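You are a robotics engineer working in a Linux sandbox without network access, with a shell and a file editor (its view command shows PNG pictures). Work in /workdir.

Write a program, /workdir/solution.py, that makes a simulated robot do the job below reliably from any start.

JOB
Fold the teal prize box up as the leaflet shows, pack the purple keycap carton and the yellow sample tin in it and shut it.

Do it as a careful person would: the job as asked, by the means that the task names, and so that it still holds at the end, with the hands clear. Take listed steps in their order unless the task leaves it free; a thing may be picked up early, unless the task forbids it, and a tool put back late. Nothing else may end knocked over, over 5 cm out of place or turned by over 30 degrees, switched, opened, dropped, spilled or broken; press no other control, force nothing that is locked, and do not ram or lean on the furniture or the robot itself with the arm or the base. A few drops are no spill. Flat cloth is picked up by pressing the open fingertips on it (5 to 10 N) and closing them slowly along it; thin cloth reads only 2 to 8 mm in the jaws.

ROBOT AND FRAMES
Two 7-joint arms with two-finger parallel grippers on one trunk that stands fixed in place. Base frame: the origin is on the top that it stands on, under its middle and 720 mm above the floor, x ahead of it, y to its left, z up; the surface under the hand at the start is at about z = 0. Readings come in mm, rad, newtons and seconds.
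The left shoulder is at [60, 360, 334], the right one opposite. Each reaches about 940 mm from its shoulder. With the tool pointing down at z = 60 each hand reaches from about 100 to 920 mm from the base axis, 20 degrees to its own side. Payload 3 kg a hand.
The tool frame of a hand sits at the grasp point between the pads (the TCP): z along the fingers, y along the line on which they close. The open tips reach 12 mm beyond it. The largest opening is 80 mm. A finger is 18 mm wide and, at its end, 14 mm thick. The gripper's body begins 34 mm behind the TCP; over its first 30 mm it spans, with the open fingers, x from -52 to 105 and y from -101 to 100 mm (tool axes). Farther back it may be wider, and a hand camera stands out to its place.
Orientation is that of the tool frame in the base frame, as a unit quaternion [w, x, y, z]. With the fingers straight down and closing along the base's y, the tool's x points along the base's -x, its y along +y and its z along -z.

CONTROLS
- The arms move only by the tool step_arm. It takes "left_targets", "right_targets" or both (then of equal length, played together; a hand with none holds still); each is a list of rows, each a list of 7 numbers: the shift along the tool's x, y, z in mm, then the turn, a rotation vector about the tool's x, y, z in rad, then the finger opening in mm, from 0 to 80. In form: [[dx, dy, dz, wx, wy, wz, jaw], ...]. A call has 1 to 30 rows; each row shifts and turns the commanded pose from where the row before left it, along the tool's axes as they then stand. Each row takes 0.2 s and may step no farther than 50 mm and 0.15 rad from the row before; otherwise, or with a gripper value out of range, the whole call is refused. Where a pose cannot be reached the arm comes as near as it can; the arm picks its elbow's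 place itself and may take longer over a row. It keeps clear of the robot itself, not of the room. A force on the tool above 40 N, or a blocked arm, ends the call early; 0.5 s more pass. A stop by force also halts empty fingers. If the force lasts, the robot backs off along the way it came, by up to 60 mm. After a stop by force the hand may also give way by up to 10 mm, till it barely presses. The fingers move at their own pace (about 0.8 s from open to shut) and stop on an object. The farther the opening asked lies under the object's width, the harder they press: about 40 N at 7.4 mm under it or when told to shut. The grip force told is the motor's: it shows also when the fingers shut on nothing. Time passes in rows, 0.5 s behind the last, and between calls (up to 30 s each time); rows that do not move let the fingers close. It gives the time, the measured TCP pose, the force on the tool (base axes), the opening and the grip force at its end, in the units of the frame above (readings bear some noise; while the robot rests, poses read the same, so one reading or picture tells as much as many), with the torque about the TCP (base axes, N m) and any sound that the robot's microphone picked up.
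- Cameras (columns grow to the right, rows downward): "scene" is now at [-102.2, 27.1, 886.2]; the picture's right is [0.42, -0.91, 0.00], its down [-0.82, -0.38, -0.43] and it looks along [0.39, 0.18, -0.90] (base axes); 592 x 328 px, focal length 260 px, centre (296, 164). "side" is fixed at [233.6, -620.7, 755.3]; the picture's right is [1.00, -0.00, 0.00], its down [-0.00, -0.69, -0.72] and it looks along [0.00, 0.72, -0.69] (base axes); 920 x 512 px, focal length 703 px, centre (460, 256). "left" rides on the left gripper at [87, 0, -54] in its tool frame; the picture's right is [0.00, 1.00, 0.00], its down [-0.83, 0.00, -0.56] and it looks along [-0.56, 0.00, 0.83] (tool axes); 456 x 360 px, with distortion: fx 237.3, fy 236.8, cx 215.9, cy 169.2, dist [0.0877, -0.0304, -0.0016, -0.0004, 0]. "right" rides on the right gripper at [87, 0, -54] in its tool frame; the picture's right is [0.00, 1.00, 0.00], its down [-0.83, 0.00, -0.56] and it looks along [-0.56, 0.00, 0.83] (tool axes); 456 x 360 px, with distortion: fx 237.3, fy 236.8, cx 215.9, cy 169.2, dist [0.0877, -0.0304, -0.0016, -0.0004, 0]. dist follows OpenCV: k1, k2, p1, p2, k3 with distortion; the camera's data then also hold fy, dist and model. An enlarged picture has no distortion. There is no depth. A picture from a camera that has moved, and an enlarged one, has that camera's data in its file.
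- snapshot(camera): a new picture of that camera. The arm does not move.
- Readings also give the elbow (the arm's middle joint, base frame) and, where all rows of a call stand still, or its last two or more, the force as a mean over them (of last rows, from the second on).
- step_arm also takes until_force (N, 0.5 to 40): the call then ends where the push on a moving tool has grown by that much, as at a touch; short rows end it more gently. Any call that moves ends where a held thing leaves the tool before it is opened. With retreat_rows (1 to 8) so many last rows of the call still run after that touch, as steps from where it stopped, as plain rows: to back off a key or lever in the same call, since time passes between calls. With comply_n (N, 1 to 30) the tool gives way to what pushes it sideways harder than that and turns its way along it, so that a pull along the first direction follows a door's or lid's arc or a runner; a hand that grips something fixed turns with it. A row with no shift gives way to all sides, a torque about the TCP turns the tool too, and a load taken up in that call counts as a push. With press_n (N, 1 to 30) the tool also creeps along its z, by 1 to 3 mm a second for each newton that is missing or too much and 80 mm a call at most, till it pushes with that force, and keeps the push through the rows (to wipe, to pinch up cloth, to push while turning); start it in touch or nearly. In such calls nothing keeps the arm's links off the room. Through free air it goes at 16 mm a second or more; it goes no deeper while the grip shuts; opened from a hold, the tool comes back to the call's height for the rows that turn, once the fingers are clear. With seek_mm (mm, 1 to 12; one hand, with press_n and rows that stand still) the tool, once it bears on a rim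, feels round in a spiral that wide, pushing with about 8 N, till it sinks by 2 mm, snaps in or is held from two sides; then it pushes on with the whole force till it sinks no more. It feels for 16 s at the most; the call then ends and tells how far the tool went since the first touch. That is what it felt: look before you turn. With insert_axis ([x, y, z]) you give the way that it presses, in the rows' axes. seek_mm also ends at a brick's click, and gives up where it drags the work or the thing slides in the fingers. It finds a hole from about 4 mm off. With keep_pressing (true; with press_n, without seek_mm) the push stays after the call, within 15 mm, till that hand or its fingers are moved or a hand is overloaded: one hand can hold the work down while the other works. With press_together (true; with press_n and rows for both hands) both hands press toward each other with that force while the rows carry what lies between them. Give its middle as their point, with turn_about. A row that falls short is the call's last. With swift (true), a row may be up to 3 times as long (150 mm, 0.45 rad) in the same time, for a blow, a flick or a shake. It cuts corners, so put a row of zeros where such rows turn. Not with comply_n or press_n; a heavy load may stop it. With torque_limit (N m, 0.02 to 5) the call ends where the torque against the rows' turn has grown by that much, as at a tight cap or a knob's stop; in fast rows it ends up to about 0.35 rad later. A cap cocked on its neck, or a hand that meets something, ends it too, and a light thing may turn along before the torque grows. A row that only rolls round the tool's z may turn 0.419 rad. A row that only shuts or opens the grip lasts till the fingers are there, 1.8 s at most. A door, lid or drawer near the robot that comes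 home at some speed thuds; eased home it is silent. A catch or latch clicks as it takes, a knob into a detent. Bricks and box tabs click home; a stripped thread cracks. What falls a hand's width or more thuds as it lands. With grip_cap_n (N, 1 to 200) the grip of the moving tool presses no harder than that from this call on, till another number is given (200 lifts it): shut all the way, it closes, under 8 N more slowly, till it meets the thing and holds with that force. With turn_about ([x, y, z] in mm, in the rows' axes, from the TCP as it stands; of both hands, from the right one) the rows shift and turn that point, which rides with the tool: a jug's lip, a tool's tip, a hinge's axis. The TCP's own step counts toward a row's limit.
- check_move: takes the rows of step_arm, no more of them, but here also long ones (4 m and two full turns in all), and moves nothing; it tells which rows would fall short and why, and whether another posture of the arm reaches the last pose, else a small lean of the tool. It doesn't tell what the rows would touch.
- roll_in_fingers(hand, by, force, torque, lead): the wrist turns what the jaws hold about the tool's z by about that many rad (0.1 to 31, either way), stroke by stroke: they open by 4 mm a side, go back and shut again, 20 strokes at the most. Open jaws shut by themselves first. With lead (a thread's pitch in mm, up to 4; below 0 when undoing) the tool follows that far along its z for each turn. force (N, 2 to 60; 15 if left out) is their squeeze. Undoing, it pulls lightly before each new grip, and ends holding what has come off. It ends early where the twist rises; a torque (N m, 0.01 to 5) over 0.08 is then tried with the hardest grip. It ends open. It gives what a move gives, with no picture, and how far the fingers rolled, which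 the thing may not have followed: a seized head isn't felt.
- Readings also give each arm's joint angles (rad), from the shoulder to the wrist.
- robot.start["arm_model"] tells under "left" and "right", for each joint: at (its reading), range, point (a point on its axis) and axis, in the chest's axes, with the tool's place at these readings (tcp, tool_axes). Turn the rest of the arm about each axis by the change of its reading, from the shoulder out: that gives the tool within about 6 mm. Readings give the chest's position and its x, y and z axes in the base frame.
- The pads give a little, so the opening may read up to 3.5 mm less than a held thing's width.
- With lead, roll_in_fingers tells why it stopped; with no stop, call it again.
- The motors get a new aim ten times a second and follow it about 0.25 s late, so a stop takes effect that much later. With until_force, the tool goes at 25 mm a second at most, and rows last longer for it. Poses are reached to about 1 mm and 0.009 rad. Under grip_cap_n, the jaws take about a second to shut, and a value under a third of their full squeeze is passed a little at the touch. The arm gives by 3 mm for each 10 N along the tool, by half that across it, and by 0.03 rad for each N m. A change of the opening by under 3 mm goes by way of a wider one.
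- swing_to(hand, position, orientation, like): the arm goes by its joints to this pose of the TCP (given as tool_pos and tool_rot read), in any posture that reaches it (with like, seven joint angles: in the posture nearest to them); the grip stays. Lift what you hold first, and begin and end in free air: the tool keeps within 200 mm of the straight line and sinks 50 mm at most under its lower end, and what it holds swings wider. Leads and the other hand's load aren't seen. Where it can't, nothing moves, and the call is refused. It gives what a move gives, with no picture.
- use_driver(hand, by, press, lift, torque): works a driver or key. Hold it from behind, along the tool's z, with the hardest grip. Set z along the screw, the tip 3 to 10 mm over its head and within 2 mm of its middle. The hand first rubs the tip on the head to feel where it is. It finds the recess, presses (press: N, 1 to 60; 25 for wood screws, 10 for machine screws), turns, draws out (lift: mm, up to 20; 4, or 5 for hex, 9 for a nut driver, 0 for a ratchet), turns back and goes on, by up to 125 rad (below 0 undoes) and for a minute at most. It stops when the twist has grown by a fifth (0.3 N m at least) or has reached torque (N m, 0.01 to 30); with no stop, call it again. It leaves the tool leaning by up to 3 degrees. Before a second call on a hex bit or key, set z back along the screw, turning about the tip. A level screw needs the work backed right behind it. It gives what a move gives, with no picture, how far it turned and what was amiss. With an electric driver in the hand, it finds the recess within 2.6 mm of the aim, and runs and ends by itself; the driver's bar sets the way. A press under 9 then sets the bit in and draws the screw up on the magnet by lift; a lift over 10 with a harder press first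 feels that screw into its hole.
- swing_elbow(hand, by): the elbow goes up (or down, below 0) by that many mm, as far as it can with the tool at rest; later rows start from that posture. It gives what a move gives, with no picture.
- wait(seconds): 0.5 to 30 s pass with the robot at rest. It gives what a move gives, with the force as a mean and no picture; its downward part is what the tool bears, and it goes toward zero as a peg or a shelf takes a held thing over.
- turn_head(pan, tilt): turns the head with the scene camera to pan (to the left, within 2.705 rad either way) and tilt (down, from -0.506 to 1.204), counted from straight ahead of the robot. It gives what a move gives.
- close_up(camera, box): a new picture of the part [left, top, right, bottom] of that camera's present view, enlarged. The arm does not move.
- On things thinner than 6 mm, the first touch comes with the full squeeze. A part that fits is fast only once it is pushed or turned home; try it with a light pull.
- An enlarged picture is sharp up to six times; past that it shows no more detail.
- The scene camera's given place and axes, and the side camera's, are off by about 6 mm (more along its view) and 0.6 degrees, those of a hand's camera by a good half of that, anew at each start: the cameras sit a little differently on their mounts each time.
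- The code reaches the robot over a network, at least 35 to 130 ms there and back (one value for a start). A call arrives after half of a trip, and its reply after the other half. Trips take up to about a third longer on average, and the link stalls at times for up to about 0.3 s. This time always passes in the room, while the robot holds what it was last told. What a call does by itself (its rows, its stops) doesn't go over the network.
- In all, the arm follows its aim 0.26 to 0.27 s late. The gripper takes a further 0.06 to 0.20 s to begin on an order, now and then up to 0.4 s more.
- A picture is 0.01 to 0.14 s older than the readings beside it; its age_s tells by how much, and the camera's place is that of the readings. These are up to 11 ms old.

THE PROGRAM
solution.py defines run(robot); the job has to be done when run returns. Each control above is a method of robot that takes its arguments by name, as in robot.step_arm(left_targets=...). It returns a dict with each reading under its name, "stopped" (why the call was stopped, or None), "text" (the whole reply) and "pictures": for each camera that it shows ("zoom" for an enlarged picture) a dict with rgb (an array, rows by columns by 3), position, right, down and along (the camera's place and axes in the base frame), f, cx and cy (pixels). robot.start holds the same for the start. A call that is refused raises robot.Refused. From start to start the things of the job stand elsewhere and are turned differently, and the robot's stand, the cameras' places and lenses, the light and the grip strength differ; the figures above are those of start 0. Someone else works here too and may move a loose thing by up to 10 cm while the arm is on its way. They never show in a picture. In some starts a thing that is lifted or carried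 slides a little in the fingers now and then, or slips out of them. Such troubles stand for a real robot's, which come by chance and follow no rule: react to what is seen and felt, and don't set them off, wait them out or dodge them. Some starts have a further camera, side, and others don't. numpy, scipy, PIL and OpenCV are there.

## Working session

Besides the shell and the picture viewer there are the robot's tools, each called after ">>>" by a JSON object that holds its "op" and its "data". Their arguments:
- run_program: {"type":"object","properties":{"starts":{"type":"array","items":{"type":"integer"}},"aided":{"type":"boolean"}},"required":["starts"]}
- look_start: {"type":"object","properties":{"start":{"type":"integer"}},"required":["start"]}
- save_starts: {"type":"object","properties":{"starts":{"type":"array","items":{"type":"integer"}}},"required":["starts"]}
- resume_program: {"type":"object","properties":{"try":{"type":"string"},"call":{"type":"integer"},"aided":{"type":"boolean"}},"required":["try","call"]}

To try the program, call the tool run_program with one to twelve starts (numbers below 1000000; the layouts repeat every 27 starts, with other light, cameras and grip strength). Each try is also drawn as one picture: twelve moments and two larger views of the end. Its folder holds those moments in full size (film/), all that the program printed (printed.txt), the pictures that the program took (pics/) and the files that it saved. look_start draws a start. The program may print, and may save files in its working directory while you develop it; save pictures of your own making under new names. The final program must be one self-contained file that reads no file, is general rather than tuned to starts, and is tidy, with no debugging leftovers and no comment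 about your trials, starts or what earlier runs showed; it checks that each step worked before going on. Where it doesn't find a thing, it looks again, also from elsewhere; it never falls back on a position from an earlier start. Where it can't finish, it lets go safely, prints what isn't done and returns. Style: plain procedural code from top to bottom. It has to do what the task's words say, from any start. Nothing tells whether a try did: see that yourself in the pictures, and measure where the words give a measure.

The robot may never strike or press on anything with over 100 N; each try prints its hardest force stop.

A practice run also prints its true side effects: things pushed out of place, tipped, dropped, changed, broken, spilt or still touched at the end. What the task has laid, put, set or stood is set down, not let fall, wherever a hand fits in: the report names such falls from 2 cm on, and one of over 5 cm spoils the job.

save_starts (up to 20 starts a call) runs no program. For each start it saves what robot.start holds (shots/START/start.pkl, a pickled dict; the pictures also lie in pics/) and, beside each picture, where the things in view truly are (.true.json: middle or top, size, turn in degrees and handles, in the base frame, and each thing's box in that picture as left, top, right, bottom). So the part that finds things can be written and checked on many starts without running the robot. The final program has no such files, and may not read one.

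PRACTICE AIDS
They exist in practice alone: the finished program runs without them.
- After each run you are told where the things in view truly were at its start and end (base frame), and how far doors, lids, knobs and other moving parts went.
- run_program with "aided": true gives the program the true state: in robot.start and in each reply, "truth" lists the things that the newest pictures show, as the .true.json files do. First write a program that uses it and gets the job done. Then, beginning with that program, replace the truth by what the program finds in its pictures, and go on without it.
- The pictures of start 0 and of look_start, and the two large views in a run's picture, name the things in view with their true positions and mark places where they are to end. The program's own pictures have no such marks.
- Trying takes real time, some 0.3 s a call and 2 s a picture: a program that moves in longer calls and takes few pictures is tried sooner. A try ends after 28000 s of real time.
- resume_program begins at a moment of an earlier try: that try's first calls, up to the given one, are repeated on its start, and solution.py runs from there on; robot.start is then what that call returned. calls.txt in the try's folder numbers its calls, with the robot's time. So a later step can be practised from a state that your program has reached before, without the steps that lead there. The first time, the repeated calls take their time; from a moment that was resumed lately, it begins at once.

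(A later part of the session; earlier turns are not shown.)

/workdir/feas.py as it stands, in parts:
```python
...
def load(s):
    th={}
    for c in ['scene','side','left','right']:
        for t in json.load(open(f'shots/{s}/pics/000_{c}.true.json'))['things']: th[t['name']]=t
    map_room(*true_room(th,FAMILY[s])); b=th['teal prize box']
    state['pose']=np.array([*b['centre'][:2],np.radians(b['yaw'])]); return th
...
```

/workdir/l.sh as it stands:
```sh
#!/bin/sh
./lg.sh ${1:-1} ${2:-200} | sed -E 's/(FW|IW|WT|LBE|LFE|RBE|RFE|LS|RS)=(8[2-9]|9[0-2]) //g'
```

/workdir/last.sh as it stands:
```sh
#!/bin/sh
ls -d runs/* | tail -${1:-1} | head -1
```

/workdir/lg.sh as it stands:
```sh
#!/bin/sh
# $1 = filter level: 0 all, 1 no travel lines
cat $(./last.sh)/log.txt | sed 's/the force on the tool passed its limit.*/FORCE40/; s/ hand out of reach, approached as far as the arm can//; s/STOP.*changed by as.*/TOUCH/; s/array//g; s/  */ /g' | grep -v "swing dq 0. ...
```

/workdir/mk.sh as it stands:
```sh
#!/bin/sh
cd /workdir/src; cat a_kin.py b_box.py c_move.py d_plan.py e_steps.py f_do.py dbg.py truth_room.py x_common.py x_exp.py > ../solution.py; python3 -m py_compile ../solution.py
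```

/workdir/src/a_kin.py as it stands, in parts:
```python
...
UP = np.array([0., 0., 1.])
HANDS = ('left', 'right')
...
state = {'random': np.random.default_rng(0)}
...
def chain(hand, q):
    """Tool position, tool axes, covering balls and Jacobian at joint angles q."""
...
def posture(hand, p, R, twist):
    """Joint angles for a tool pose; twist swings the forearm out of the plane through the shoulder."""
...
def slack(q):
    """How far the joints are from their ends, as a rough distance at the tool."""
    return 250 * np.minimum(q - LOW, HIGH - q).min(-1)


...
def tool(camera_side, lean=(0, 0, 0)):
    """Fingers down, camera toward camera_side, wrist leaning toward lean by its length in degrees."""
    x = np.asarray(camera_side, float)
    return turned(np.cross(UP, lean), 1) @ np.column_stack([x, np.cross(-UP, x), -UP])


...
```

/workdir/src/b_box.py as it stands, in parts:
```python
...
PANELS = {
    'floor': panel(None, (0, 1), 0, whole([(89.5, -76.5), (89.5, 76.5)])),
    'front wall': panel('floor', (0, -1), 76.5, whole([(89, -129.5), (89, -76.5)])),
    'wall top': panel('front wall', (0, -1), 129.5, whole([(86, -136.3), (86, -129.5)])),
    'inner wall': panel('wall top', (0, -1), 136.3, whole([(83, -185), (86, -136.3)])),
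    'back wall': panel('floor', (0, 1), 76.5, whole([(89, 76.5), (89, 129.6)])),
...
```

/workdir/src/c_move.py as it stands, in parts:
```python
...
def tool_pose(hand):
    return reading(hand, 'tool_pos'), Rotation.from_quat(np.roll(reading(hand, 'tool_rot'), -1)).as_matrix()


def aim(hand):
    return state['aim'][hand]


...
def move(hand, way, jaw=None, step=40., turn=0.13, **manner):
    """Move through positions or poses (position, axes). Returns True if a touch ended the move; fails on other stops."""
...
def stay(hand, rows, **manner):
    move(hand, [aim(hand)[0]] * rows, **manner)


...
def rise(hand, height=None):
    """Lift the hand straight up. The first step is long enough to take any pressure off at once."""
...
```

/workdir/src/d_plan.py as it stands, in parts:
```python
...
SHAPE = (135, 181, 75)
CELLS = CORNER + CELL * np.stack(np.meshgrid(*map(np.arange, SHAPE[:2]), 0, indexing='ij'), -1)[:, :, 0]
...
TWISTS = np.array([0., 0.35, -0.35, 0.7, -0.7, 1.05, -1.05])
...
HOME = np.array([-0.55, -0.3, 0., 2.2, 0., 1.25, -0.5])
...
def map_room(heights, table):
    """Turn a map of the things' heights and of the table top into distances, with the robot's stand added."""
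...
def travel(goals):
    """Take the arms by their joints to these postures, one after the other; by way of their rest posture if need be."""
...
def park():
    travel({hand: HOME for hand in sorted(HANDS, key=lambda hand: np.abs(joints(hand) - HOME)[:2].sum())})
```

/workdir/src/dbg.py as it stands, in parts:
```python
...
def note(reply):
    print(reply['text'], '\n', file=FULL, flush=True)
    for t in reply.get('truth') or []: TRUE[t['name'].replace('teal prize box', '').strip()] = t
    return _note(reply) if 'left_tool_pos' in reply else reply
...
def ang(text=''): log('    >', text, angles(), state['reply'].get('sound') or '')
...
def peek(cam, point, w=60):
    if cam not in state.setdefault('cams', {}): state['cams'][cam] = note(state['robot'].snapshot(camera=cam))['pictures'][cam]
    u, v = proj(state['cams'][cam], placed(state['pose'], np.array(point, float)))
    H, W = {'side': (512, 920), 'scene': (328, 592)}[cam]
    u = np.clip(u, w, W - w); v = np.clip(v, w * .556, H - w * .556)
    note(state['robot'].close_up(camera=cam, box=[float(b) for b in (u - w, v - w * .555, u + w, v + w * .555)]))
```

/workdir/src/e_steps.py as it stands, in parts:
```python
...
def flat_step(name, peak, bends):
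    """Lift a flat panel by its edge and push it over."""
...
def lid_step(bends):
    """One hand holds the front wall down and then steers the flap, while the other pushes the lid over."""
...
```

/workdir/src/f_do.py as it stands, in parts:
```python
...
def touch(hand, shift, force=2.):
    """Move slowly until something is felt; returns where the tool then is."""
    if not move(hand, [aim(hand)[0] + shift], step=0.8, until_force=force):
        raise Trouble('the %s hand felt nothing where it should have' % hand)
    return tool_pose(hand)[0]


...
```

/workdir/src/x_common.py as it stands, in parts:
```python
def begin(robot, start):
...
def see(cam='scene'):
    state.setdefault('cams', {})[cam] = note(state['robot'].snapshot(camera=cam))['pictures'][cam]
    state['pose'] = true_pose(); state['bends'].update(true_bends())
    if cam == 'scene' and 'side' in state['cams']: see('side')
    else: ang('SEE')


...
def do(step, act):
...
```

>>> {"op": "resume_program", "data": {"try": "054_start23", "call": 675, "aided": true}}

```text
start 23: the program crashed; ended at 1423 s after 37 calls; force stops 2, the hardest at 40 N; side effects: prize box lid is still touched; picture: runs/055_start23/film.png
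truly, at the start (base frame, mm): teal prize box middle [121.0, 161.0, 2.0], turned -83.0 degrees; purple keycap carton middle [94.0, 625.0, 16.0], turned -34.0 degrees; teal prize box inside top [122.0, 161.0, 3.0], turned -83.0 degrees; yellow sample tin middle [162.0, 579.0, 16.0], turned -34.0 degrees; prizes board middle [121.0, 593.0, 4.0], turned -34.0 degrees; leaflet middle [648.0, 267.0, 133.0], turned -90.0 degrees; teal prize box right lid wing middle [336.0, 80.0, 2.0], turned to 0.0 degrees (shut 90.0, open 0.0); teal prize box lid flap middle [413.0, 195.0, 2.0], turned to -0.0 degrees (shut 90.0, open 0.0); orange t-shirt middle [358.0, 668.0, 28.0]; teal t-shirt middle [606.0, -289.0, 28.0]; teal prize box lid middle [321.0, 184.0, 2.0], turned to -0.0 degrees (shut 90.0, open 0.0); folded purple t-shirt middle [370.0, -281.0, 31.0], turned -89.0 degrees; teal prize box right back ear middle [236.0, 57.0, 2.0], turned to 0.0 degrees (shut 90.0, open 0.0); folded purple t-shirt middle [364.0, -276.0, 10.0], turned -91.0 degrees
truly, at the end (base frame, mm): teal prize box middle [402.0, 144.0, 2.0], turned -10.0 degrees; purple keycap carton middle [94.0, 625.0, 16.0], turned -34.0 degrees; teal prize box inside top [403.0, 145.0, 3.0], turned -10.0 degrees; yellow sample tin middle [162.0, 579.0, 16.0], turned -34.0 degrees; teal prize box back wall middle [416.0, 220.0, 28.0], turned to 87.6 degrees (shut 90.0, open 0.0); teal prize box wall top middle [389.0, 71.0, 55.0], turned to 88.6 degrees (shut 90.0, open 0.0); teal prize box lid flap middle [390.0, 80.0, 33.0], turned to 87.6 degrees (shut 90.0, open 0.0); teal prize box inner wall middle [390.0, 75.0, 29.0], turned to 90.6 degrees (shut 90.0, open 0.0); teal prize box front wall middle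 [388.0, 68.0, 28.0], turned to 89.5 degrees (shut 90.0, open 0.0); teal prize box lid middle [403.0, 151.0, 55.0], turned to 92.1 degrees (shut 90.0, open 0.0); teal prize box left back ear middle [356.0, 227.0, 28.0], turned to 89.6 degrees (shut 90.0, open 0.0); teal prize box right back ear middle [475.0, 205.0, 28.0], turned to 89.4 degrees (shut 90.0, open 0.0); teal prize box right lid wing middle [487.0, 132.0, 35.0], turned to 89.9 degrees (shut 90.0, open 0.0); teal prize box left side middle [314.0, 160.0, 28.0], turned to 89.2 degrees (shut 90.0, open 0.0); teal prize box right side middle [491.0, 128.0, 28.0], turned to 89.3 degrees (shut 90.0, open 0.0); teal prize box left lid wing middle [300.0, 166.0, 61.0], turned to -17.5 degrees (shut 90.0, open 0.0)
truly, parts that move: teal prize box right lid wing turns from 90 (shut) to 0 (open) degrees: 0 at the start, 0 to 92.2 on the way, 89.9 at the end; teal prize box lid flap turns from 90 (shut) to 0 (open) degrees: -0 at the start, -0 to 105.4 on the way, 87.6 at the end; teal prize box lid turns from 90 (shut) to 0 (open) degrees: -0 at the start, -1.2 to 92.1 on the way, 92.1 at the end; teal prize box right back ear turns from 90 (shut) to 0 (open) degrees: 0 at the start, 0 to 90 on the way, 89.4 at the end; teal prize box left lid wing turns from 90 (shut) to 0 (open) degrees: 0.1 at the start, -17.5 to 0.3 on the way, -17.5 at the end; teal prize box back wall turns from 90 (shut) to 0 (open) degrees: 23 at the start, 22.7 to 90.5 on the way, 87.6 at the end; teal prize box left back ear turns from 90 (shut) to 0 (open) degrees: 83.3 at the start, 83.2 to 90 on the way, 89.6 at the end; teal prize box right side turns from 90 (shut) to 0 (open) degrees: 89.3 at the start, 89.2 to 89.6 on the way,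 89.3 at the end
Traceback (most recent call last):
  File "solution.py", line 1286, in run
    do(lid_step(b), shut_lid)
    ~~^^^^^^^^^^^^^^^^^^^^^^^
  File "solution.py", line 1248, in do
    act(plan); leave_places(plan); state['pose'] = true_pose(); state['bends'].update(true_bends())
    ~~~^^^^^^
  File "solution.py", line 1124, in shut_lid
    stay(front, 15, press_n=15, insert_axis=(-S[2]).tolist())
    ~~~~^^^^^^^^^^^^^^^^^^^^^^^^^^^^^^^^^^^^^^^^^^^^^^^^^^^^^
  File "solution.py", line 269, in stay
    move(hand, [aim(hand)[0]] * rows, **manner)
    ~~~~^^^^^^^^^^^^^^^^^^^^^^^^^^^^^^^^^^^^^^^
  File "solution.py", line 259, in move
    raise Trouble('the %s hand was stopped or fell short' % hand)
<run_path>.Trouble: the right hand was stopped or fell short
```

```bash
cd /workdir; ./l.sh 0 | awk '/> off/{f=1} f||/done|PLAN|TROUBLE|SEE/'
```

```text
 > SEE L=-1 LF=56 RLW=92 @[[401, 141, 2], -10, 0] 
 > SEE L=-1 LF=56 RLW=92 @[[401, 141, 2], -10, 0] 
PLAN shut_lid 22 {'holder': ('right', ([0., 0., 0.]), ([ 0. , -0.8, -0.6]), ([ 0. , 0.6, -0.8])), 'worker': ('left', ([0., 0., 0.]), ([-1., 0., 0.]), ([ 0. , -0.6, -0.8]))}
 > off BW=90 L=45 LF=60 RLW=92 @[[401, 141, 2], -10, 0] 
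 t1392 l [-1.2 67.2 71.4] e [-1.2 0.7 1.4] F [ 0.2 -0.1 3.1] j 56.2 
 > lid 63 BW=90 L=60 LF=60 RLW=92 @[[401, 141, 2], -10, 0] 
 t1393 r [ -0.1 -83.9 116. ] e [-0.1 1.4 1.4] F [ 0.6 -1.3 0.7] j 56.1 
 t1395 r [ -0.8 -79.4 109.6] e [-0.8 1.7 1.8] F [ 1.2 -1.7 0.1] j 55.8 
 > bent BW=90 L=62 LF=78 RLW=92 @[[401, 141, 2], -10, 0] 
 t1396 r [ -1. -74. 104.8] e [-1. 1.5 2.2] F [ 0.2 -3. 0.9] j 55.8 
 > bent BW=89 L=64 LF=91 RLW=92 @[[401, 142, 2], -10, 0] 
 t1398 r [ -0.9 -67.3 101.4] e [-0.9 1.2 2. ] F [ 0. -2.9 0.8] j 55.8 
 > bent BW=88 L=66 LF=105 RLW=92 @[[401, 143, 2], -10, 0] 
 t1399 r [ -1.1 -67.1 95.9] e [-1.1 1.1 2.8] F [-0.6 -4.1 1.7] j 55.8 
 > thumb BW=86 L=70 LF=104 RLW=92 @[[401, 143, 2], -10, 0] 
 t1400 l [-0.7 67.7 69.5] e [-0.7 1.2 3. ] F [-0.5 4. 6.2] j 56.1 
 > lid 67 BW=86 L=70 LF=104 RLW=92 @[[401, 143, 2], -10, 0] 
 t1401 r [ -1.2 -68.7 90.4] e [-1.2 1.5 2.7] F [ 0.3 -2.2 1.3] j 55.8 
 > thumb BW=86 L=72 LF=104 RLW=92 @[[401, 143, 2], -10, 0] 
 t1402 l [-0.6 67.8 66.5] e [-0.6 1.3 3.2] F [-3. 3.6 9.2] j 56.8 
 > lid 71 BW=86 L=73 LF=103 RLW=92 @[[401, 143, 2], -10, 0] 
 t1404 r [ -0.8 -72.2 79.2] e [-0.8 0.8 1.4] F [-0.1 -2.3 1.3] j 55.8 
 > thumb BW=86 L=76 LF=100 RLW=92 @[[402, 144, 2], -10, 0] 
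 t1405 l [-0.1 67.7 62. ] e [-0.1 1.2 2.5] F [-0.9 3.5 4.4] j 56.3 
 > lid 76 BW=86 L=78 LF=99 RLW=91 @[[402, 144, 2], -10, 0] 
 t1405 r [ -0.7 -73.9 78.9] e [-0.7 1.2 1.7] F [ 1.3 -3.3 -0.4] j 55.7 
 > thumb BW=86 L=78 LF=95 RLW=91 @[[402, 144, 2], -10, 0] 
 t1406 l [-0.4 68. 58.4] e [-0.4 1.4 3.3] F [-0.5 3.6 9.7] j 56.9 
 > lid 82 BW=87 L=81 LF=93 RLW=91 @[[402, 144, 2], -10, 0] 
 t1408 r [ -0.1 -98.3 122. ] e [-0.1 1.8 -0.2] F [-0. 0.1 -0.7] j 55.8 
 > let go BW=87 LLW=-1 L=83 LF=93 RLW=91 @[[402, 144, 2], -10, 0] 
 t1409 l [-0.1 66.7 54.5] e [-0.1 0.2 2.9] F [-1.5 -1. 7.3] j 57.2 
 > lid 87 BW=87 LLW=-4 L=86 LF=92 RLW=91 @[[402, 144, 2], -10, 0] 
 t1410 l [-0.3 66.8 51.7] e [-0.3 0.2 3.6] F [ 1.6 -1.3 9.2] j 57.5 
 > lid 92 BW=87 LLW=-10 L=89 LF=90 RLW=90 @[[402, 144, 2], -10, 0] 
 t1411 r [ -0.8 -48.2 104.4] e [-0.8 1. 0.5] F [-0.1 0.7 -0.2] j 55.8 
 t1413 r [ -0.9 -47.1 85.3] e [-0.9 2.1 1.4] F [ 0.2 -0.1 -0.4] j 55.8 
 > half BW=87 LLW=-10 L=89 LF=90 RLW=90 @[[401, 145, 2], -10, 0] 
 t1419 r [ -1. -49.2 71.8] e [-1. -0. 0.] F [-0. -1. 3.1] j 55.8 TOUCH
 > down BW=88 LLW=-17 L=92 LF=88 RLW=90 @[[401, 144, 2], -10, 0] 
 t1423 r [ -0.3 -49.1 71.6] e [0. 0. 0.] F [ 0.4 -1.9 3.1] j 55.7 STOP row 15 (right hand): FORCE40
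```

```bash
cd /workdir && python3 - <<'E'
s=open('src/f_do.py').read()
s=s.replace("""    stay(front, 15, press_n=15, insert_axis=(-S[2]).tolist())
    ang('pressed')  #D
""","""    move(front, [aim(front)[0] - 3 * UP] * 12, step=1)
    ang('pressed')  #D
""")
open('src/f_do.py','w').write(s)
E
cat > src/x_exp.py <<'E'


def run(robot):
    begin(robot, 23)
    state['bends'] = {n: 90 for n in PANELS if any(w in n for w in ('side', 'ear', 'front wall', 'top', 'inner'))} | {'back wall': 22, 'right lid wing': 92}
    see(); see('side')
    b = state['bends']
    if b.get('left lid wing', 0) < 60:
        do(flat_step('left lid wing', 168, b), fold_flat)
        park(); see()
    do(lid_step(b), shut_lid)
    park(); see()
    note(robot.wait(seconds=30)); see()
    peek('side', [0, 0, 30], 110); peek('scene', [0, 0, 30], 55)
E
./mk.sh
```

```text
(no output)
```

>>> {"op": "resume_program", "data": {"try": "054_start23", "call": 675, "aided": true}}

```text
start 23: the program crashed; ended at 1537 s after 98 calls; force stops 0; side effects: prize box lid is still touched; picture: runs/056_start23/film.png
truly, at the start (base frame, mm): teal prize box middle [121.0, 161.0, 2.0], turned -83.0 degrees; purple keycap carton middle [94.0, 625.0, 16.0], turned -34.0 degrees; teal prize box inside top [122.0, 161.0, 3.0], turned -83.0 degrees; yellow sample tin middle [162.0, 579.0, 16.0], turned -34.0 degrees; prizes board middle [121.0, 593.0, 4.0], turned -34.0 degrees; leaflet middle [648.0, 267.0, 133.0], turned -90.0 degrees; teal prize box right lid wing middle [336.0, 80.0, 2.0], turned to 0.0 degrees (shut 90.0, open 0.0); teal prize box lid flap middle [413.0, 195.0, 2.0], turned to -0.0 degrees (shut 90.0, open 0.0); orange t-shirt middle [358.0, 668.0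, 28.0]; teal t-shirt middle [606.0, -289.0, 28.0]; teal prize box lid middle [321.0, 184.0, 2.0], turned to -0.0 degrees (shut 90.0, open 0.0); folded purple t-shirt middle [370.0, -281.0, 31.0], turned -89.0 degrees; teal prize box right back ear middle [236.0, 57.0, 2.0], turned to 0.0 degrees (shut 90.0, open 0.0); folded purple t-shirt middle [364.0, -276.0, 10.0], turned -91.0 degrees
truly, at the end (base frame, mm): teal prize box middle [422.0, 143.0, 2.0], turned 0.0 degrees; purple keycap carton middle [94.0, 625.0, 16.0], turned -34.0 degrees; teal prize box inside top [422.0, 144.0, 3.0], turned 0.0 degrees; yellow sample tin middle [162.0, 579.0, 16.0], turned -34.0 degrees; teal prize box wall top middle [422.0, 69.0, 55.0], turned to 88.9 degrees (shut 90.0, open 0.0); teal prize box back wall middle [422.0, 220.0, 28.0], turned to 87.8 degrees (shut 90.0, open 0.0); teal prize box inner wall middle [422.0, 73.0, 29.0], turned to 90.4 degrees (shut 90.0, open 0.0); teal prize box lid flap middle [422.0, 77.0, 26.0], turned to 85.1 degrees (shut 90.0, open 0.0); teal prize box front wall middle [422.0, 66.0, 28.0], turned to 89.5 degrees (shut 90.0, open 0.0); teal prize box lid middle [422.0, 150.0, 52.0], turned to 94.6 degrees (shut 90.0, open 0.0); teal prize box left back ear middle [362.0, 216.0, 28.0], turned to 89.5 degrees (shut 90.0, open 0.0); teal prize box right back ear middle [482.0, 216.0, 28.0], turned to 89.5 degrees (shut 90.0, open 0.0); teal prize box left lid wing middle [338.0, 147.0, 31.0], turned to 92.9 degrees (shut 90.0, open 0.0); teal prize box right lid wing middle [506.0, 147.0, 31.0], turned to 91.5 degrees (shut 90.0, open 0.0); teal prize box left side middle [332.0, 143.0, 28.0], turned to 89.7 degrees (shut 90.0, open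 0.0); teal prize box right side middle [512.0, 143.0, 28.0], turned to 89.7 degrees (shut 90.0, open 0.0)
truly, parts that move: teal prize box right lid wing turns from 90 (shut) to 0 (open) degrees: 0 at the start, 0 to 92.1 on the way, 91.5 at the end; teal prize box lid flap turns from 90 (shut) to 0 (open) degrees: -0 at the start, -0 to 104.8 on the way, 85.1 at the end; teal prize box lid turns from 90 (shut) to 0 (open) degrees: -0 at the start, -1.3 to 94.6 on the way, 94.6 at the end; teal prize box right back ear turns from 90 (shut) to 0 (open) degrees: 0 at the start, 0 to 90 on the way, 89.5 at the end; teal prize box wall top turns from 90 (shut) to 0 (open) degrees: 89.1 at the start, 88.9 to 89.1 on the way, 88.9 at the end; teal prize box right side turns from 90 (shut) to 0 (open) degrees: 89.5 at the start, 89.2 to 89.7 on the way, 89.7 at the end; teal prize box front wall turns from 90 (shut) to 0 (open) degrees: 89.5 at the start, 89.4 to 89.6 on the way, 89.5 at the end; teal prize box inner wall turns from 90 (shut) to 0 (open) degrees: 90.1 at the start, 90.1 to 90.4 on the way, 90.4 at the end
Traceback (most recent call last):
  File "solution.py", line 1289, in run
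    do(lid_step(b), shut_lid)
    ~~^^^^^^^^^^^^^^^^^^^^^^^
  File "solution.py", line 1248, in do
    act(plan); leave_places(plan); state['pose'] = true_pose(); state['bends'].update(true_bends())
    ~~~^^^^^^
  File "solution.py", line 1122, in shut_lid
    touch(front, -22 * UP, 12)
    ~~~~~^^^^^^^^^^^^^^^^^^^^^
  File "solution.py", line 825, in touch
    raise Trouble('the %s hand felt nothing where it should have' % hand)
<run_path>.Trouble: the right hand felt nothing where it should have
```

```bash
cd /workdir; ./l.sh 0 | awk '/> lid 71/{f=1} f||/done|PLAN|TROUBLE|SEE/'
```

```text
 > SEE L=-1 LF=56 RLW=92 @[[401, 141, 2], -10, 0] 
 > SEE L=-1 LF=56 RLW=92 @[[401, 141, 2], -10, 0] 
 > SEE BW=24 L=-1 LF=56 RLW=92 @[[220, 19, 2], -70, 0] 
PLAN fold_flat 21 {'holder': ('right', ([ 49. , 215.5, 0. ]), ([1., 0., 0.]), ([ 0., 0., -1.])), 'worker': ('left', ([-143.1, 215.5, 0. ]), ([-1., 0., 0.]), ([ 0., 0., -1.]))}
 > done BW=23 LLW=94 LF=56 RLW=92 @[[228, 21, 32], -70, 23] 
 > SEE BW=24 LLW=94 L=-1 LF=56 RLW=92 @[[221, 18, 2], -70, 0] 
 > SEE BW=24 LLW=94 L=-1 LF=56 RLW=92 @[[421, 140, 2], 0, 0] 
PLAN shut_lid 22 {'holder': ('right', ([0., 0., 0.]), ([ 0. , -0.8, -0.6]), ([ 0. , 0.6, -0.8])), 'worker': ('left', ([0., 0., 0.]), ([-1., 0., 0.]), ([ 0. , -0.6, -0.8]))}
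 > lid 71 BW=86 LLW=94 L=73 LF=98 RLW=92 @[[421, 142, 2], 0, 0] 
 t1521 r [ -0.4 -74.5 79.9] e [-0.4 -1.5 2.1] F [-0.9 -1.9 1.8] j 55.6 
 > thumb BW=86 LLW=94 L=77 LF=96 RLW=92 @[[421, 142, 2], 0, 0] 
 t1522 l [ 0.1 66.8 62.7] e [0.1 0.3 3.2] F [-2.3 3.5 9.1] j 56.7 
 > lid 76 BW=86 LLW=94 L=77 LF=95 RLW=92 @[[421, 142, 2], 0, 0] 
 t1523 r [ -0.6 -75.6 79.7] e [-0.6 -0.4 2.5] F [-0.2 0. -0.6] j 55.6 
 > thumb BW=86 LLW=94 L=78 LF=93 RLW=92 @[[421, 142, 2], 0, 0] 
 t1524 l [ 0.3 66.1 57.3] e [ 0.3 -0.4 2.2] F [1.1 0. 4.8] j 56.7 
 > lid 82 BW=87 LLW=93 L=83 LF=93 RLW=92 @[[421, 142, 2], 0, 0] 
 t1525 r [ 0. -100.2 123.9] e [ 0. -0. 1.7] F [ 0.6 0.2 -0.4] j 55.6 
 > let go BW=87 LLW=93 L=83 LF=93 RLW=92 @[[421, 142, 2], 0, 0] 
 t1526 l [ 0.4 66.7 54.1] e [0.4 0.2 2.5] F [-0.1 1. 3.9] j 56.6 
 > lid 87 BW=87 LLW=93 L=86 LF=92 RLW=92 @[[422, 143, 2], 0, 0] 
 t1527 l [ 0.4 66.8 49.5] e [0.4 0.3 1.4] F [ 1. -0.5 3. ] j 56.3 
 > lid 92 BW=88 LLW=93 L=92 LF=88 RLW=92 @[[422, 143, 2], 0, 0] 
 t1528 r [ -0.2 -48.7 104.9] e [-0.2 0.5 1. ] F [ 0.3 -0.1 -0.2] j 55.6 
 t1530 r [ -1.3 -50.5 83.9] e [-1.3 -1.3 -0. ] F [ 0.5 0.6 -0.5] j 55.6 
 > half BW=88 LLW=93 L=92 LF=88 RLW=92 @[[422, 143, 2], 0, 0] 
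 t1537 r [ 0.3 -51.1 65.5] e [ 0.3 -1.9 3.6] F [-0.6 -0.1 6.1] j 55.6 
```

```bash
cd /workdir && python3 - <<'E'
s=open('src/f_do.py').read()
s=s.replace("""    touch(front, -22 * UP, 12)
""","""    move(front, [top - 14 * UP], step=1.5, until_force=14)
""")
s=s.replace("""    move(front, [aim(front)[0] - 3 * UP] * 12, step=1)
""","""    note(state['robot'].wait(seconds=6))
""")
open('src/f_do.py','w').write(s)
E
./mk.sh
```

```text
(no output)
```

>>> {"op": "resume_program", "data": {"try": "054_start23", "call": 675, "aided": true}}

```text
start 23: the program ran to its end; ended at 1585 s after 115 calls; force stops 0; side effects: none; picture: runs/057_start23/film.png
truly, at the start (base frame, mm): teal prize box middle [121.0, 161.0, 2.0], turned -83.0 degrees; purple keycap carton middle [94.0, 625.0, 16.0], turned -34.0 degrees; teal prize box inside top [122.0, 161.0, 3.0], turned -83.0 degrees; yellow sample tin middle [162.0, 579.0, 16.0], turned -34.0 degrees; prizes board middle [121.0, 593.0, 4.0], turned -34.0 degrees; leaflet middle [648.0, 267.0, 133.0], turned -90.0 degrees; teal prize box right lid wing middle [336.0, 80.0, 2.0], turned to 0.0 degrees (shut 90.0, open 0.0); teal prize box lid flap middle [413.0, 195.0, 2.0], turned to -0.0 degrees (shut 90.0, open 0.0); orange t-shirt middle [358.0, 668.0, 28.0]; teal t-shirt middle [606.0, -289.0, 28.0]; teal prize box lid middle [321.0, 184.0, 2.0], turned to -0.0 degrees (shut 90.0, open 0.0); folded purple t-shirt middle [370.0, -281.0, 31.0], turned -89.0 degrees; teal prize box right back ear middle [236.0, 57.0, 2.0], turned to 0.0 degrees (shut 90.0, open 0.0); folded purple t-shirt middle [364.0, -276.0, 10.0], turned -91.0 degrees
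truly, at the end (base frame, mm): teal prize box middle [380.0, 82.0, 2.0], turned -10.0 degrees; purple keycap carton middle [94.0, 625.0, 16.0], turned -34.0 degrees; yellow sample tin middle [162.0, 579.0, 16.0], turned -34.0 degrees; orange t-shirt middle [358.0, 668.0, 28.0]
truly, parts that move: teal prize box right lid wing turns from 90 (shut) to 0 (open) degrees: 0 at the start, 0 to 92.1 on the way, 91.4 at the end; teal prize box lid flap turns from 90 (shut) to 0 (open) degrees: -0 at the start, -0 to 104.7 on the way, 83.8 at the end; teal prize box lid turns from 90 (shut) to 0 (open) degrees: -0 at the start, -1.3 to 94.9 on the way, 94.9 at the end; teal prize box right back ear turns from 90 (shut) to 0 (open) degrees: 0 at the start, 0 to 90 on the way, 89.5 at the end; teal prize box wall top turns from 90 (shut) to 0 (open) degrees: 89.1 at the start, 88.8 to 89.9 on the way, 89.9 at the end; teal prize box right side turns from 90 (shut) to 0 (open) degrees: 89.5 at the start, 89.3 to 89.7 on the way, 89.7 at the end; teal prize box front wall turns from 90 (shut) to 0 (open) degrees: 89.5 at the start, 89.4 to 89.8 on the way, 89.5 at the end; teal prize box inner wall turns from 90 (shut) to 0 (open) degrees: 90.1 at the start, 90.1 to 90.4 on the way, 90.3 at the end
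```

```bash
cd /workdir; ./l.sh 0 | awk '/> lid 82/{f=1} f||/done|PLAN|TROUBLE|SEE/'; grep -c heard $(./last.sh)/full.txt
```

```text
 > SEE L=-1 LF=56 RLW=92 @[[401, 141, 2], -10, 0] 
 > SEE L=-1 LF=56 RLW=92 @[[401, 141, 2], -10, 0] 
 > SEE BW=24 L=-1 LF=56 RLW=92 @[[220, 20, 2], -70, 0] 
PLAN fold_flat 21 {'holder': ('right', ([ 49. , 215.5, 0. ]), ([1., 0., 0.]), ([ 0., 0., -1.])), 'worker': ('left', ([-143.1, 215.5, 0. ]), ([-1., 0., 0.]), ([ 0., 0., -1.]))}
 > done BW=23 LLW=94 LF=56 RLW=92 @[[228, 22, 32], -70, 23] 
 > SEE BW=23 LLW=94 L=-1 LF=56 RLW=92 @[[221, 19, 2], -70, 0] 
 > SEE BW=23 LLW=94 L=-1 LF=56 RLW=92 @[[380, 80, 2], -10, 0] 
PLAN shut_lid 22 {'holder': ('right', ([0., 0., 0.]), ([ 0. , -0.8, -0.6]), ([ 0. , 0.6, -0.8])), 'worker': ('left', ([0., 0., 0.]), ([-1., 0., 0.]), ([ 0. , -0.6, -0.8]))}
 > lid 82 BW=87 LLW=93 L=81 LF=93 RLW=92 @[[381, 82, 2], -10, 0] 
 t1522 r [ 0.2 -99.2 124.6] e [0.2 1. 2.4] F [-0.5 -0.3 0.2] j 56.0 
 > let go BW=87 LLW=93 L=82 LF=93 RLW=92 @[[381, 82, 2], -10, 0] 
 t1523 l [-0.4 66.4 54.4] e [-0.4 -0.1 2.8] F [0.3 0.2 3.3] j 56.7 
 > lid 87 BW=87 LLW=93 L=86 LF=92 RLW=92 @[[381, 82, 2], -10, 0] 
 t1524 l [-0.4 66.3 50.6] e [-0.4 -0.2 2.5] F [0.1 0.4 2.9] j 56.2 
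 > lid 92 BW=88 LLW=93 L=90 LF=89 RLW=92 @[[381, 83, 2], -10, 0] 
 t1526 r [ 0.5 -48.1 105.1] e [0.5 1.1 1.2] F [-0.2 -0. -0.1] j 56.0 
 t1528 r [ -1. -50.1 84.6] e [-1. -1. 0.7] F [0.1 1. 0. ] j 56.0 
 > half BW=88 LLW=93 L=91 LF=88 RLW=92 @[[381, 83, 2], -10, 0] 
 t1532 r [ -0.4 -48.4 65.1] e [-0.4 0.8 0. ] F [-1.3 0.5 2.5] j 56.0 TOUCH
 > down BW=88 LLW=93 L=95 LF=84 RLW=91 @[[380, 83, 2], -10, 0] 
 > pressed BW=88 LLW=93 L=95 LF=84 RLW=91 @[[380, 83, 2], -10, 0] 
 t1540 r [ -0.3 -49. 116.7] e [-0.3 0.2 1.6] F [ 0.1 -0.4 0.3] j 56.0 
 > up BW=88 LLW=93 L=95 LF=84 RLW=91 @[[380, 83, 2], -10, 0] 
 t1541 l [-0.6 66.4 54.1] e [-0.6 -0.1 1. ] F [ 0.1 0.2 -0.3] j 55.9 
 > lifted BW=88 LLW=93 L=95 LF=84 RLW=91 @[[380, 82, 2], -10, 0] 
 t1542 l [-1.1 90.1 80. ] e [-1.1 -1.4 1.9] F [0.7 0.1 0.2] j 55.9 
 > clear BW=88 LLW=93 L=95 LF=84 RLW=91 @[[380, 82, 2], -10, 0] 
 t1543 l [ -1.2 91.1 156.6] e [-1.2 -0.4 1.5] F [-0.5 0.1 0.2] j 55.9 
 t1544 r [ -0.3 -49.2 145.8] e [-0.3 -0. 0.7] F [ 0.4 -0.5 0.5] j 56.0 
 > SEE BW=88 LLW=93 L=95 LF=84 RLW=91 @[[380, 82, 2], -10, 0] 
 > SEE BW=88 LLW=93 L=95 LF=84 RLW=91 @[[380, 82, 2], -10, 0] 
0
```

```bash
cd /workdir
cp solution.py tmp/sol_057.py; python3 - <<'E'
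from PIL import Image, ImageDraw
S=[0,2,3,4,5,7,1,18,22,8,11,24]
M=Image.new('RGB',(592*3,328*4))
for k,s in enumerate(S):
    im=Image.open(f'shots/{s}/pics/000_scene.png').convert('RGB'); ImageDraw.Draw(im).text((4,4),str(s),fill='yellow')
    M.paste(im,((k%3)*592,(k//3)*328))
M.save('tmp/a.png')
import json,pickle,numpy as np
for s in range(27):
    st=pickle.load(open(f'shots/{s}/start.pkl','rb')); p=st['pictures']['scene']
    th={}
    for c in st['pictures']:
        for t in json.load(open(f'shots/{s}/pics/000_{c}.true.json'))['things']: th[t['name']]=t
    L=th.get('leaflet',{})
    print(s,np.round(p['position']),round(p['f']),st.get('head pan, tilt'),'side' in st['pictures'],'box',th['teal prize box']['centre'],th['teal prize box']['yaw'],'leaf',L.get('centre'),L.get('yaw'))
E
```

```text
0 [-102.   27.  886.] 260 [0.438, 1.126] True box [246.0, 215.0, 2.0] 149.0 leaf None None
1 [-135.   54.  883.] 254 [1.138, 1.178] True box [97.0, 168.0, 2.0] -80.0 leaf [619.0, 151.0, 133.0] -90.0
2 [-99.  20. 887.] 224 [0.312, 1.117] True box [318.0, 150.0, 2.0] 156.0 leaf None None
3 [-98.   3. 885.] 269 [0.051, 1.145] True box [189.0, 204.0, 2.0] 127.0 leaf None None
4 [-96.   3. 887.] 266 [0.051, 1.119] True box [71.0, -196.0, 2.0] -91.0 leaf [593.0, -145.0, 133.0] -89.0
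5 [-98. -25. 889.] 217 [-0.387, 1.087] True box [57.0, -174.0, 2.0] -91.0 leaf [588.0, -118.0, 133.0] -93.0
6 [-101.   17.  884.] 249 [0.278, 1.155] True box [197.0, 172.0, 2.0] 144.0 leaf None None
7 [-97.  12. 887.] 204 [0.183, 1.117] True box [152.0, -163.0, 2.0] 162.0 leaf [538.0, -280.0, 133.0] -95.0
8 [-106.   -1.  879.] 217 [-0.021, 1.253] True box [122.0, -180.0, 2.0] -68.0 leaf [581.0, -122.0, 133.0] -85.0
9 [-94. -13. 890.] 218 [-0.199, 1.077] True box [263.0, -258.0, 2.0] -147.0 leaf [593.0, -135.0, 133.0] -97.0
10 [-107.   -5.  879.] 222 [-0.089, 1.253] True box [97.0, -170.0, 2.0] -103.0 leaf [617.0, -123.0, 133.0] -86.0
11 [-96.   7. 887.] 215 [0.113, 1.115] True box [103.0, 153.0, 2.0] 26.0 leaf None None
12 [-107.  -11.  877.] 196 [-0.206, 1.251] True box [190.0, -155.0, 2.0] -60.0 leaf [648.0, -129.0, 133.0] -90.0
13 [-95.  13. 888.] 241 [0.197, 1.091] True box [217.0, -172.0, 2.0] 167.0 leaf [609.0, -193.0, 133.0] -86.0
14 [-105.   -4.  880.] 247 [-0.07, 1.237] True box [191.0, -94.0, 2.0] -105.0 leaf [615.0, 3.0, 133.0] -89.0
15 [-107.  -26.  882.] 234 [-0.45, 1.192] True box [64.0, -165.0, 2.0] -78.0 leaf [596.0, -212.0, 133.0] -88.0
16 [-105.  -10.  880.] 252 [-0.19, 1.229] True box [211.0, -172.0, 2.0] 151.0 leaf [600.0, -290.0, 133.0] -82.0
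17 [-94.   4. 888.] 238 [0.068, 1.1] True box [247.0, 205.0, 2.0] 159.0 leaf None None
18 [-136.   53.  882.] 209 [1.155, 1.201] True box [103.0, 182.0, 2.0] -72.0 leaf [624.0, 147.0, 133.0] -97.0
19 [-103.   34.  888.] 223 [0.532, 1.1] True box [233.0, 226.0, 2.0] 100.0 leaf None None
20 [-99.  19. 887.] 216 [0.3, 1.122] True box [245.0, 186.0, 2.0] 139.0 leaf None None
21 [-96.  16. 888.] 233 [0.239, 1.105] True box [189.0, 269.0, 2.0] 132.0 leaf None None
22 [-114.   51.  890.] 263 [0.841, 1.061] True box [167.0, 177.0, 2.0] -125.0 leaf [616.0, 138.0, 133.0] -96.0
23 [-131.   61.  889.] 253 [1.124, 1.082] True box [121.0, 161.0, 2.0] -83.0 leaf [648.0, 267.0, 133.0] -90.0
24 [-93.  -9. 889.] 218 [-0.129, 1.08] True box [197.0, -72.0, 2.0] -91.0 leaf [620.0, -65.0, 133.0] -90.0
25 [-106.   -1.  879.] 225 [-0.023, 1.251] True box [176.0, -132.0, 2.0] -109.0 leaf [622.0, -111.0, 133.0] -93.0
26 [-116.   42.  884.] 238 [0.763, 1.159] True box [222.0, 128.0, 2.0] 135.0 leaf [627.0, 84.0, 133.0] -96.0
```

View /workdir/tmp/a.png

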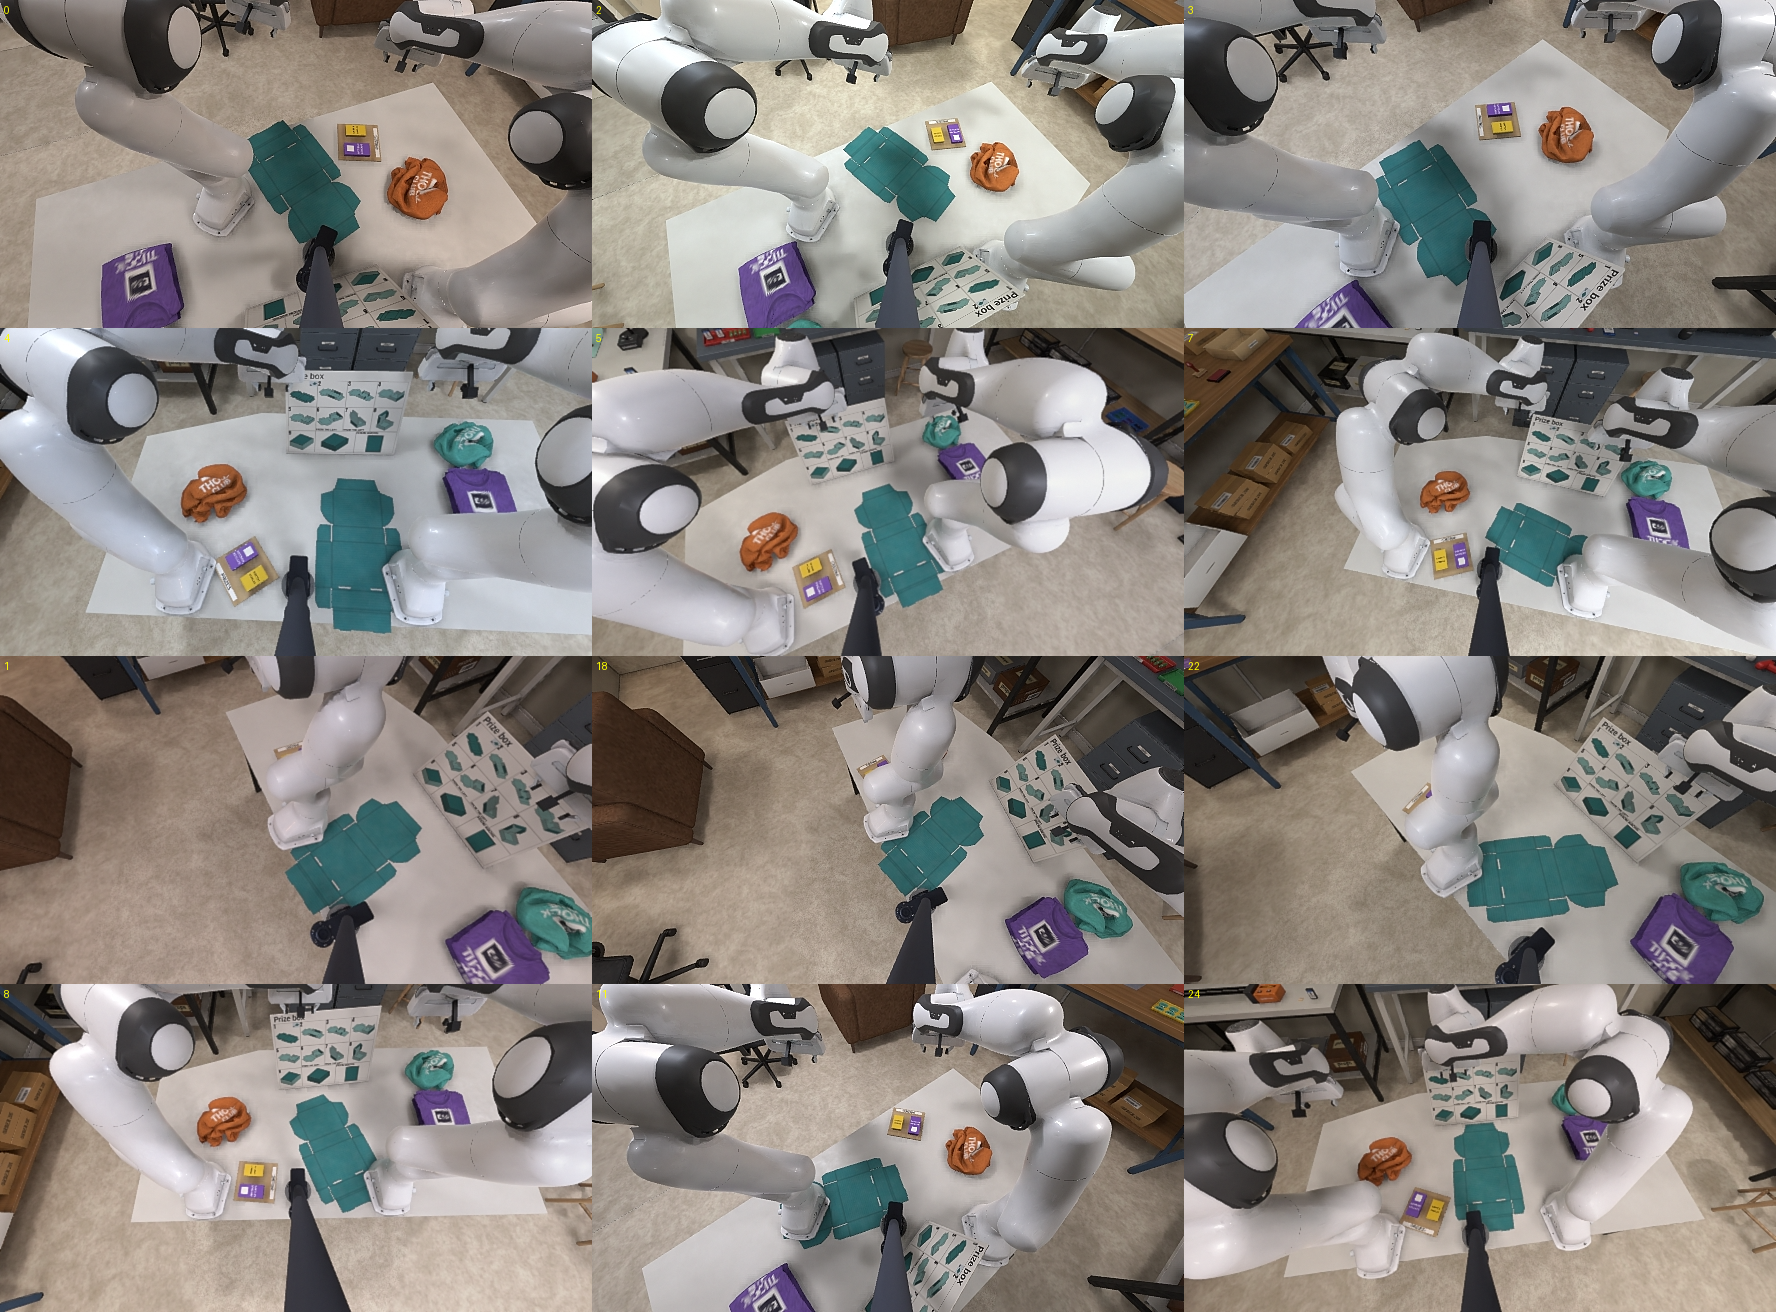

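```bash
cd /workdir && cp src/x_exp.py tmp/x_lid.py && cat > tmp/t8.py <<'E'
exec(open('/workdir/feas.py').read().split("if __name__")[0])
p,R=chain('right',HOME)[:2]; print(p,R)
for p,c in (((520,-170,450),U),((430,-680,450),U),((330,-330,450),-V),((400,-330,450),-V)):
    R=tool(c); q=posture('right',np.array(p,float),R,TWISTS); print(p,np.round(q[slack(q).argmax()],2).tolist(),slack(q).round(), np.round(q[0],2).tolist())
E
python3 tmp/t8.py; python3 -c "
import pickle
st=pickle.load(open('/workdir/shots/3/start.pkl','rb')); print(st.keys()); print({k:(v if k!='rgb' else v.shape) for k,v in st['pictures']['left'].items()})
for s in range(27):
    st=pickle.load(open(f'/workdir/shots/{s}/start.pkl','rb')); print(s,st['left_tool_pos'],st['right_tool_pos'],st['left_tool_rot'],st['left_opening'])
" | head -16
```

```text
[ 453.6 -601.3  406.5] [[-1.  0. -0.]
 [ 0.  1.  0.]
 [ 0.  0. -1.]]
(520, -170, 450) [1.68, -0.5, -1.05, 1.97, -0.43, 1.45, -2.4] [  225.   266.   137.   169.    50. -1818. -1818.] [0.39, -0.2, 0.0, 1.99, 0.0, 1.35, -2.75]
(430, -680, 450) [0.97, -1.04, -1.07, 1.94, -0.89, 1.78, -3.15] [  -52.    36.    -0.   123.    87. -1818. -1818.] [-0.71, -0.23, 0.0, 2.02, 0.0, 1.35, -3.85]
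(330, -330, 450) [1.15, -1.22, -0.57, 2.49, -0.54, 1.78, -0.76] [125. 128. 128. 128. 128.  53.  53.] [0.11, -0.93, -0.0, 2.54, -0.0, 1.53, -1.46]
(400, -330, 450) [-0.58, -0.8, 0.47, 2.39, 0.33, 1.5, -1.83] [158. 161. 161. 157. 157.  52.  52.] [0.09, -0.69, 0.0, 2.41, 0.0, 1.43, -1.48]
dict_keys(['stopped', 'text', 't', 'left_tool_pos', 'left_tool_rot', 'left_contact_force', 'left_wrist_torque', 'left_opening', 'left_grip_force', 'left_joint angles', 'left_elbow', 'right_tool_pos', 'right_tool_rot', 'right_contact_force', 'right_wrist_torque', 'right_opening', 'right_grip_force', 'right_joint angles', 'right_elbow', 'chest position', 'chest axes', 'head pan, tilt', 'pictures', 'arm_model'])
{'position': array([451.4, 401.2, 341. ]), 'right': array([-1.6e-03,  1.0e+00, -3.0e-04]), 'down': array([0.8267, 0.0014, 0.5628]), 'along': array([ 5.628e-01,  7.000e-04, -8.267e-01]), 'f': 237.3, 'cx': 215.9, 'cy': 169.2, 'fy': 236.8, 'dist': array([ 0.0877, -0.0304, -0.0016, -0.0004,  0.    ]), 'model': 'radial', 'age_s': 0.055, 'rgb': (360, 456, 3)}
0 [504.1, 444.2, 314.8] [617.1, 1.0, 262.8] [0.0, 0.0, 1.0, 0.0] 79.9
1 [68.8, 779.6, 284.8] [541.4, 43.0, 322.5] [0.0, 0.0, 1.0, 0.0] 80.1
2 [476.7, 286.1, 305.2] [694.4, -360.0, 240.6] [0.0, 0.0, 1.0, 0.0] 80.0
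3 [538.5, 401.7, 287.1] [694.2, -359.8, 240.8] [0.0, 0.0, 1.0, 0.0] 79.9
4 [580.0, 101.9, 251.0] [512.4, -403.5, 332.7] [0.0, 0.0, 1.0, 0.0] 80.1
5 [531.9, -43.2, 319.9] [389.7, -466.1, 325.6] [0.0, 0.0, 1.0, 0.0] 80.0
6 [429.6, 484.0, 342.3] [569.4, -22.0, 285.5] [0.0, 0.0, 1.0, 0.0] 80.0
7 [624.5, -13.5, 251.1] [461.8, -360.2, 287.8] [0.0, 0.0, 1.0, 0.0] 80.1
8 [577.3, -15.9, 316.5] [495.4, -442.8, 333.2] [0.0, 0.0, 1.0, 0.0] 79.9
9 [569.7, 3.4, 322.2] [487.4, -453.1, 238.6] [0.0, 0.0, 1.0, 0.0] 79.9
10 [581.1, 64.9, 341.0] [550.7, -335.0, 257.8] [0.0, 0.0, 1.0, 0.0] 80.0
11 [522.4, 411.4, 308.7] [661.2, -93.0, 282.0] [0.0, 0.0, 1.0, 0.0] 80.1
12 [657.2, 143.4, 266.4] [508.4, -339.1, 258.7] [0.0, 0.0, 1.0, 0.0] 80.0
13 [555.9, 48.1, 253.2] [401.8, -368.2, 305.5] [0.0, 0.0, 1.0, 0.0] 79.8
```

```bash
cd /workdir && cat > src/x_exp.py <<'E'


SURVEY = np.array([[0.1, -0.8, 0., 2.45, 0., 1.5, -1.47], [0.45, -0.2, 0., 2., 0., 1.35, -2.75], [-0.8, -0.23, 0., 2., 0., 1.35, -3.3]])


def run(robot):
    import pickle
    t0 = time.time()
    state['robot'] = robot
    note(robot.start)
    state['aim'] = {hand: tool_pose(hand) for hand in HANDS}
    state['jaw'] = {hand: 80. for hand in HANDS}
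    state['bends'] = {}; state['pose'] = np.zeros(3)
    map_room(270. * (CELLS[..., 0] > 380), np.ones(SHAPE[:2], bool))
    for hand in HANDS:
        rise(hand, 400)
    park()
    data = []
    note(robot.turn_head(pan=0., tilt=1.2))
    data.append(note(robot.snapshot(camera='scene')))
    for hand in HANDS:
        for q in SURVEY:
            travel({hand: q})
            data.append(note(robot.snapshot(camera=hand)))
        park()
    data.append(note(robot.close_up(camera='scene', box=[200, 120, 400, 231])))
    data.append(note(robot.close_up(camera='scene', box=[220, 100, 380, 260])))
    pickle.dump(data, open('survey.pkl', 'wb'))
    print('real', time.strftime('%X', time.gmtime(t0)), time.time() - t0, time.process_time())
E
./mk.sh
```

```text
(no output)
```

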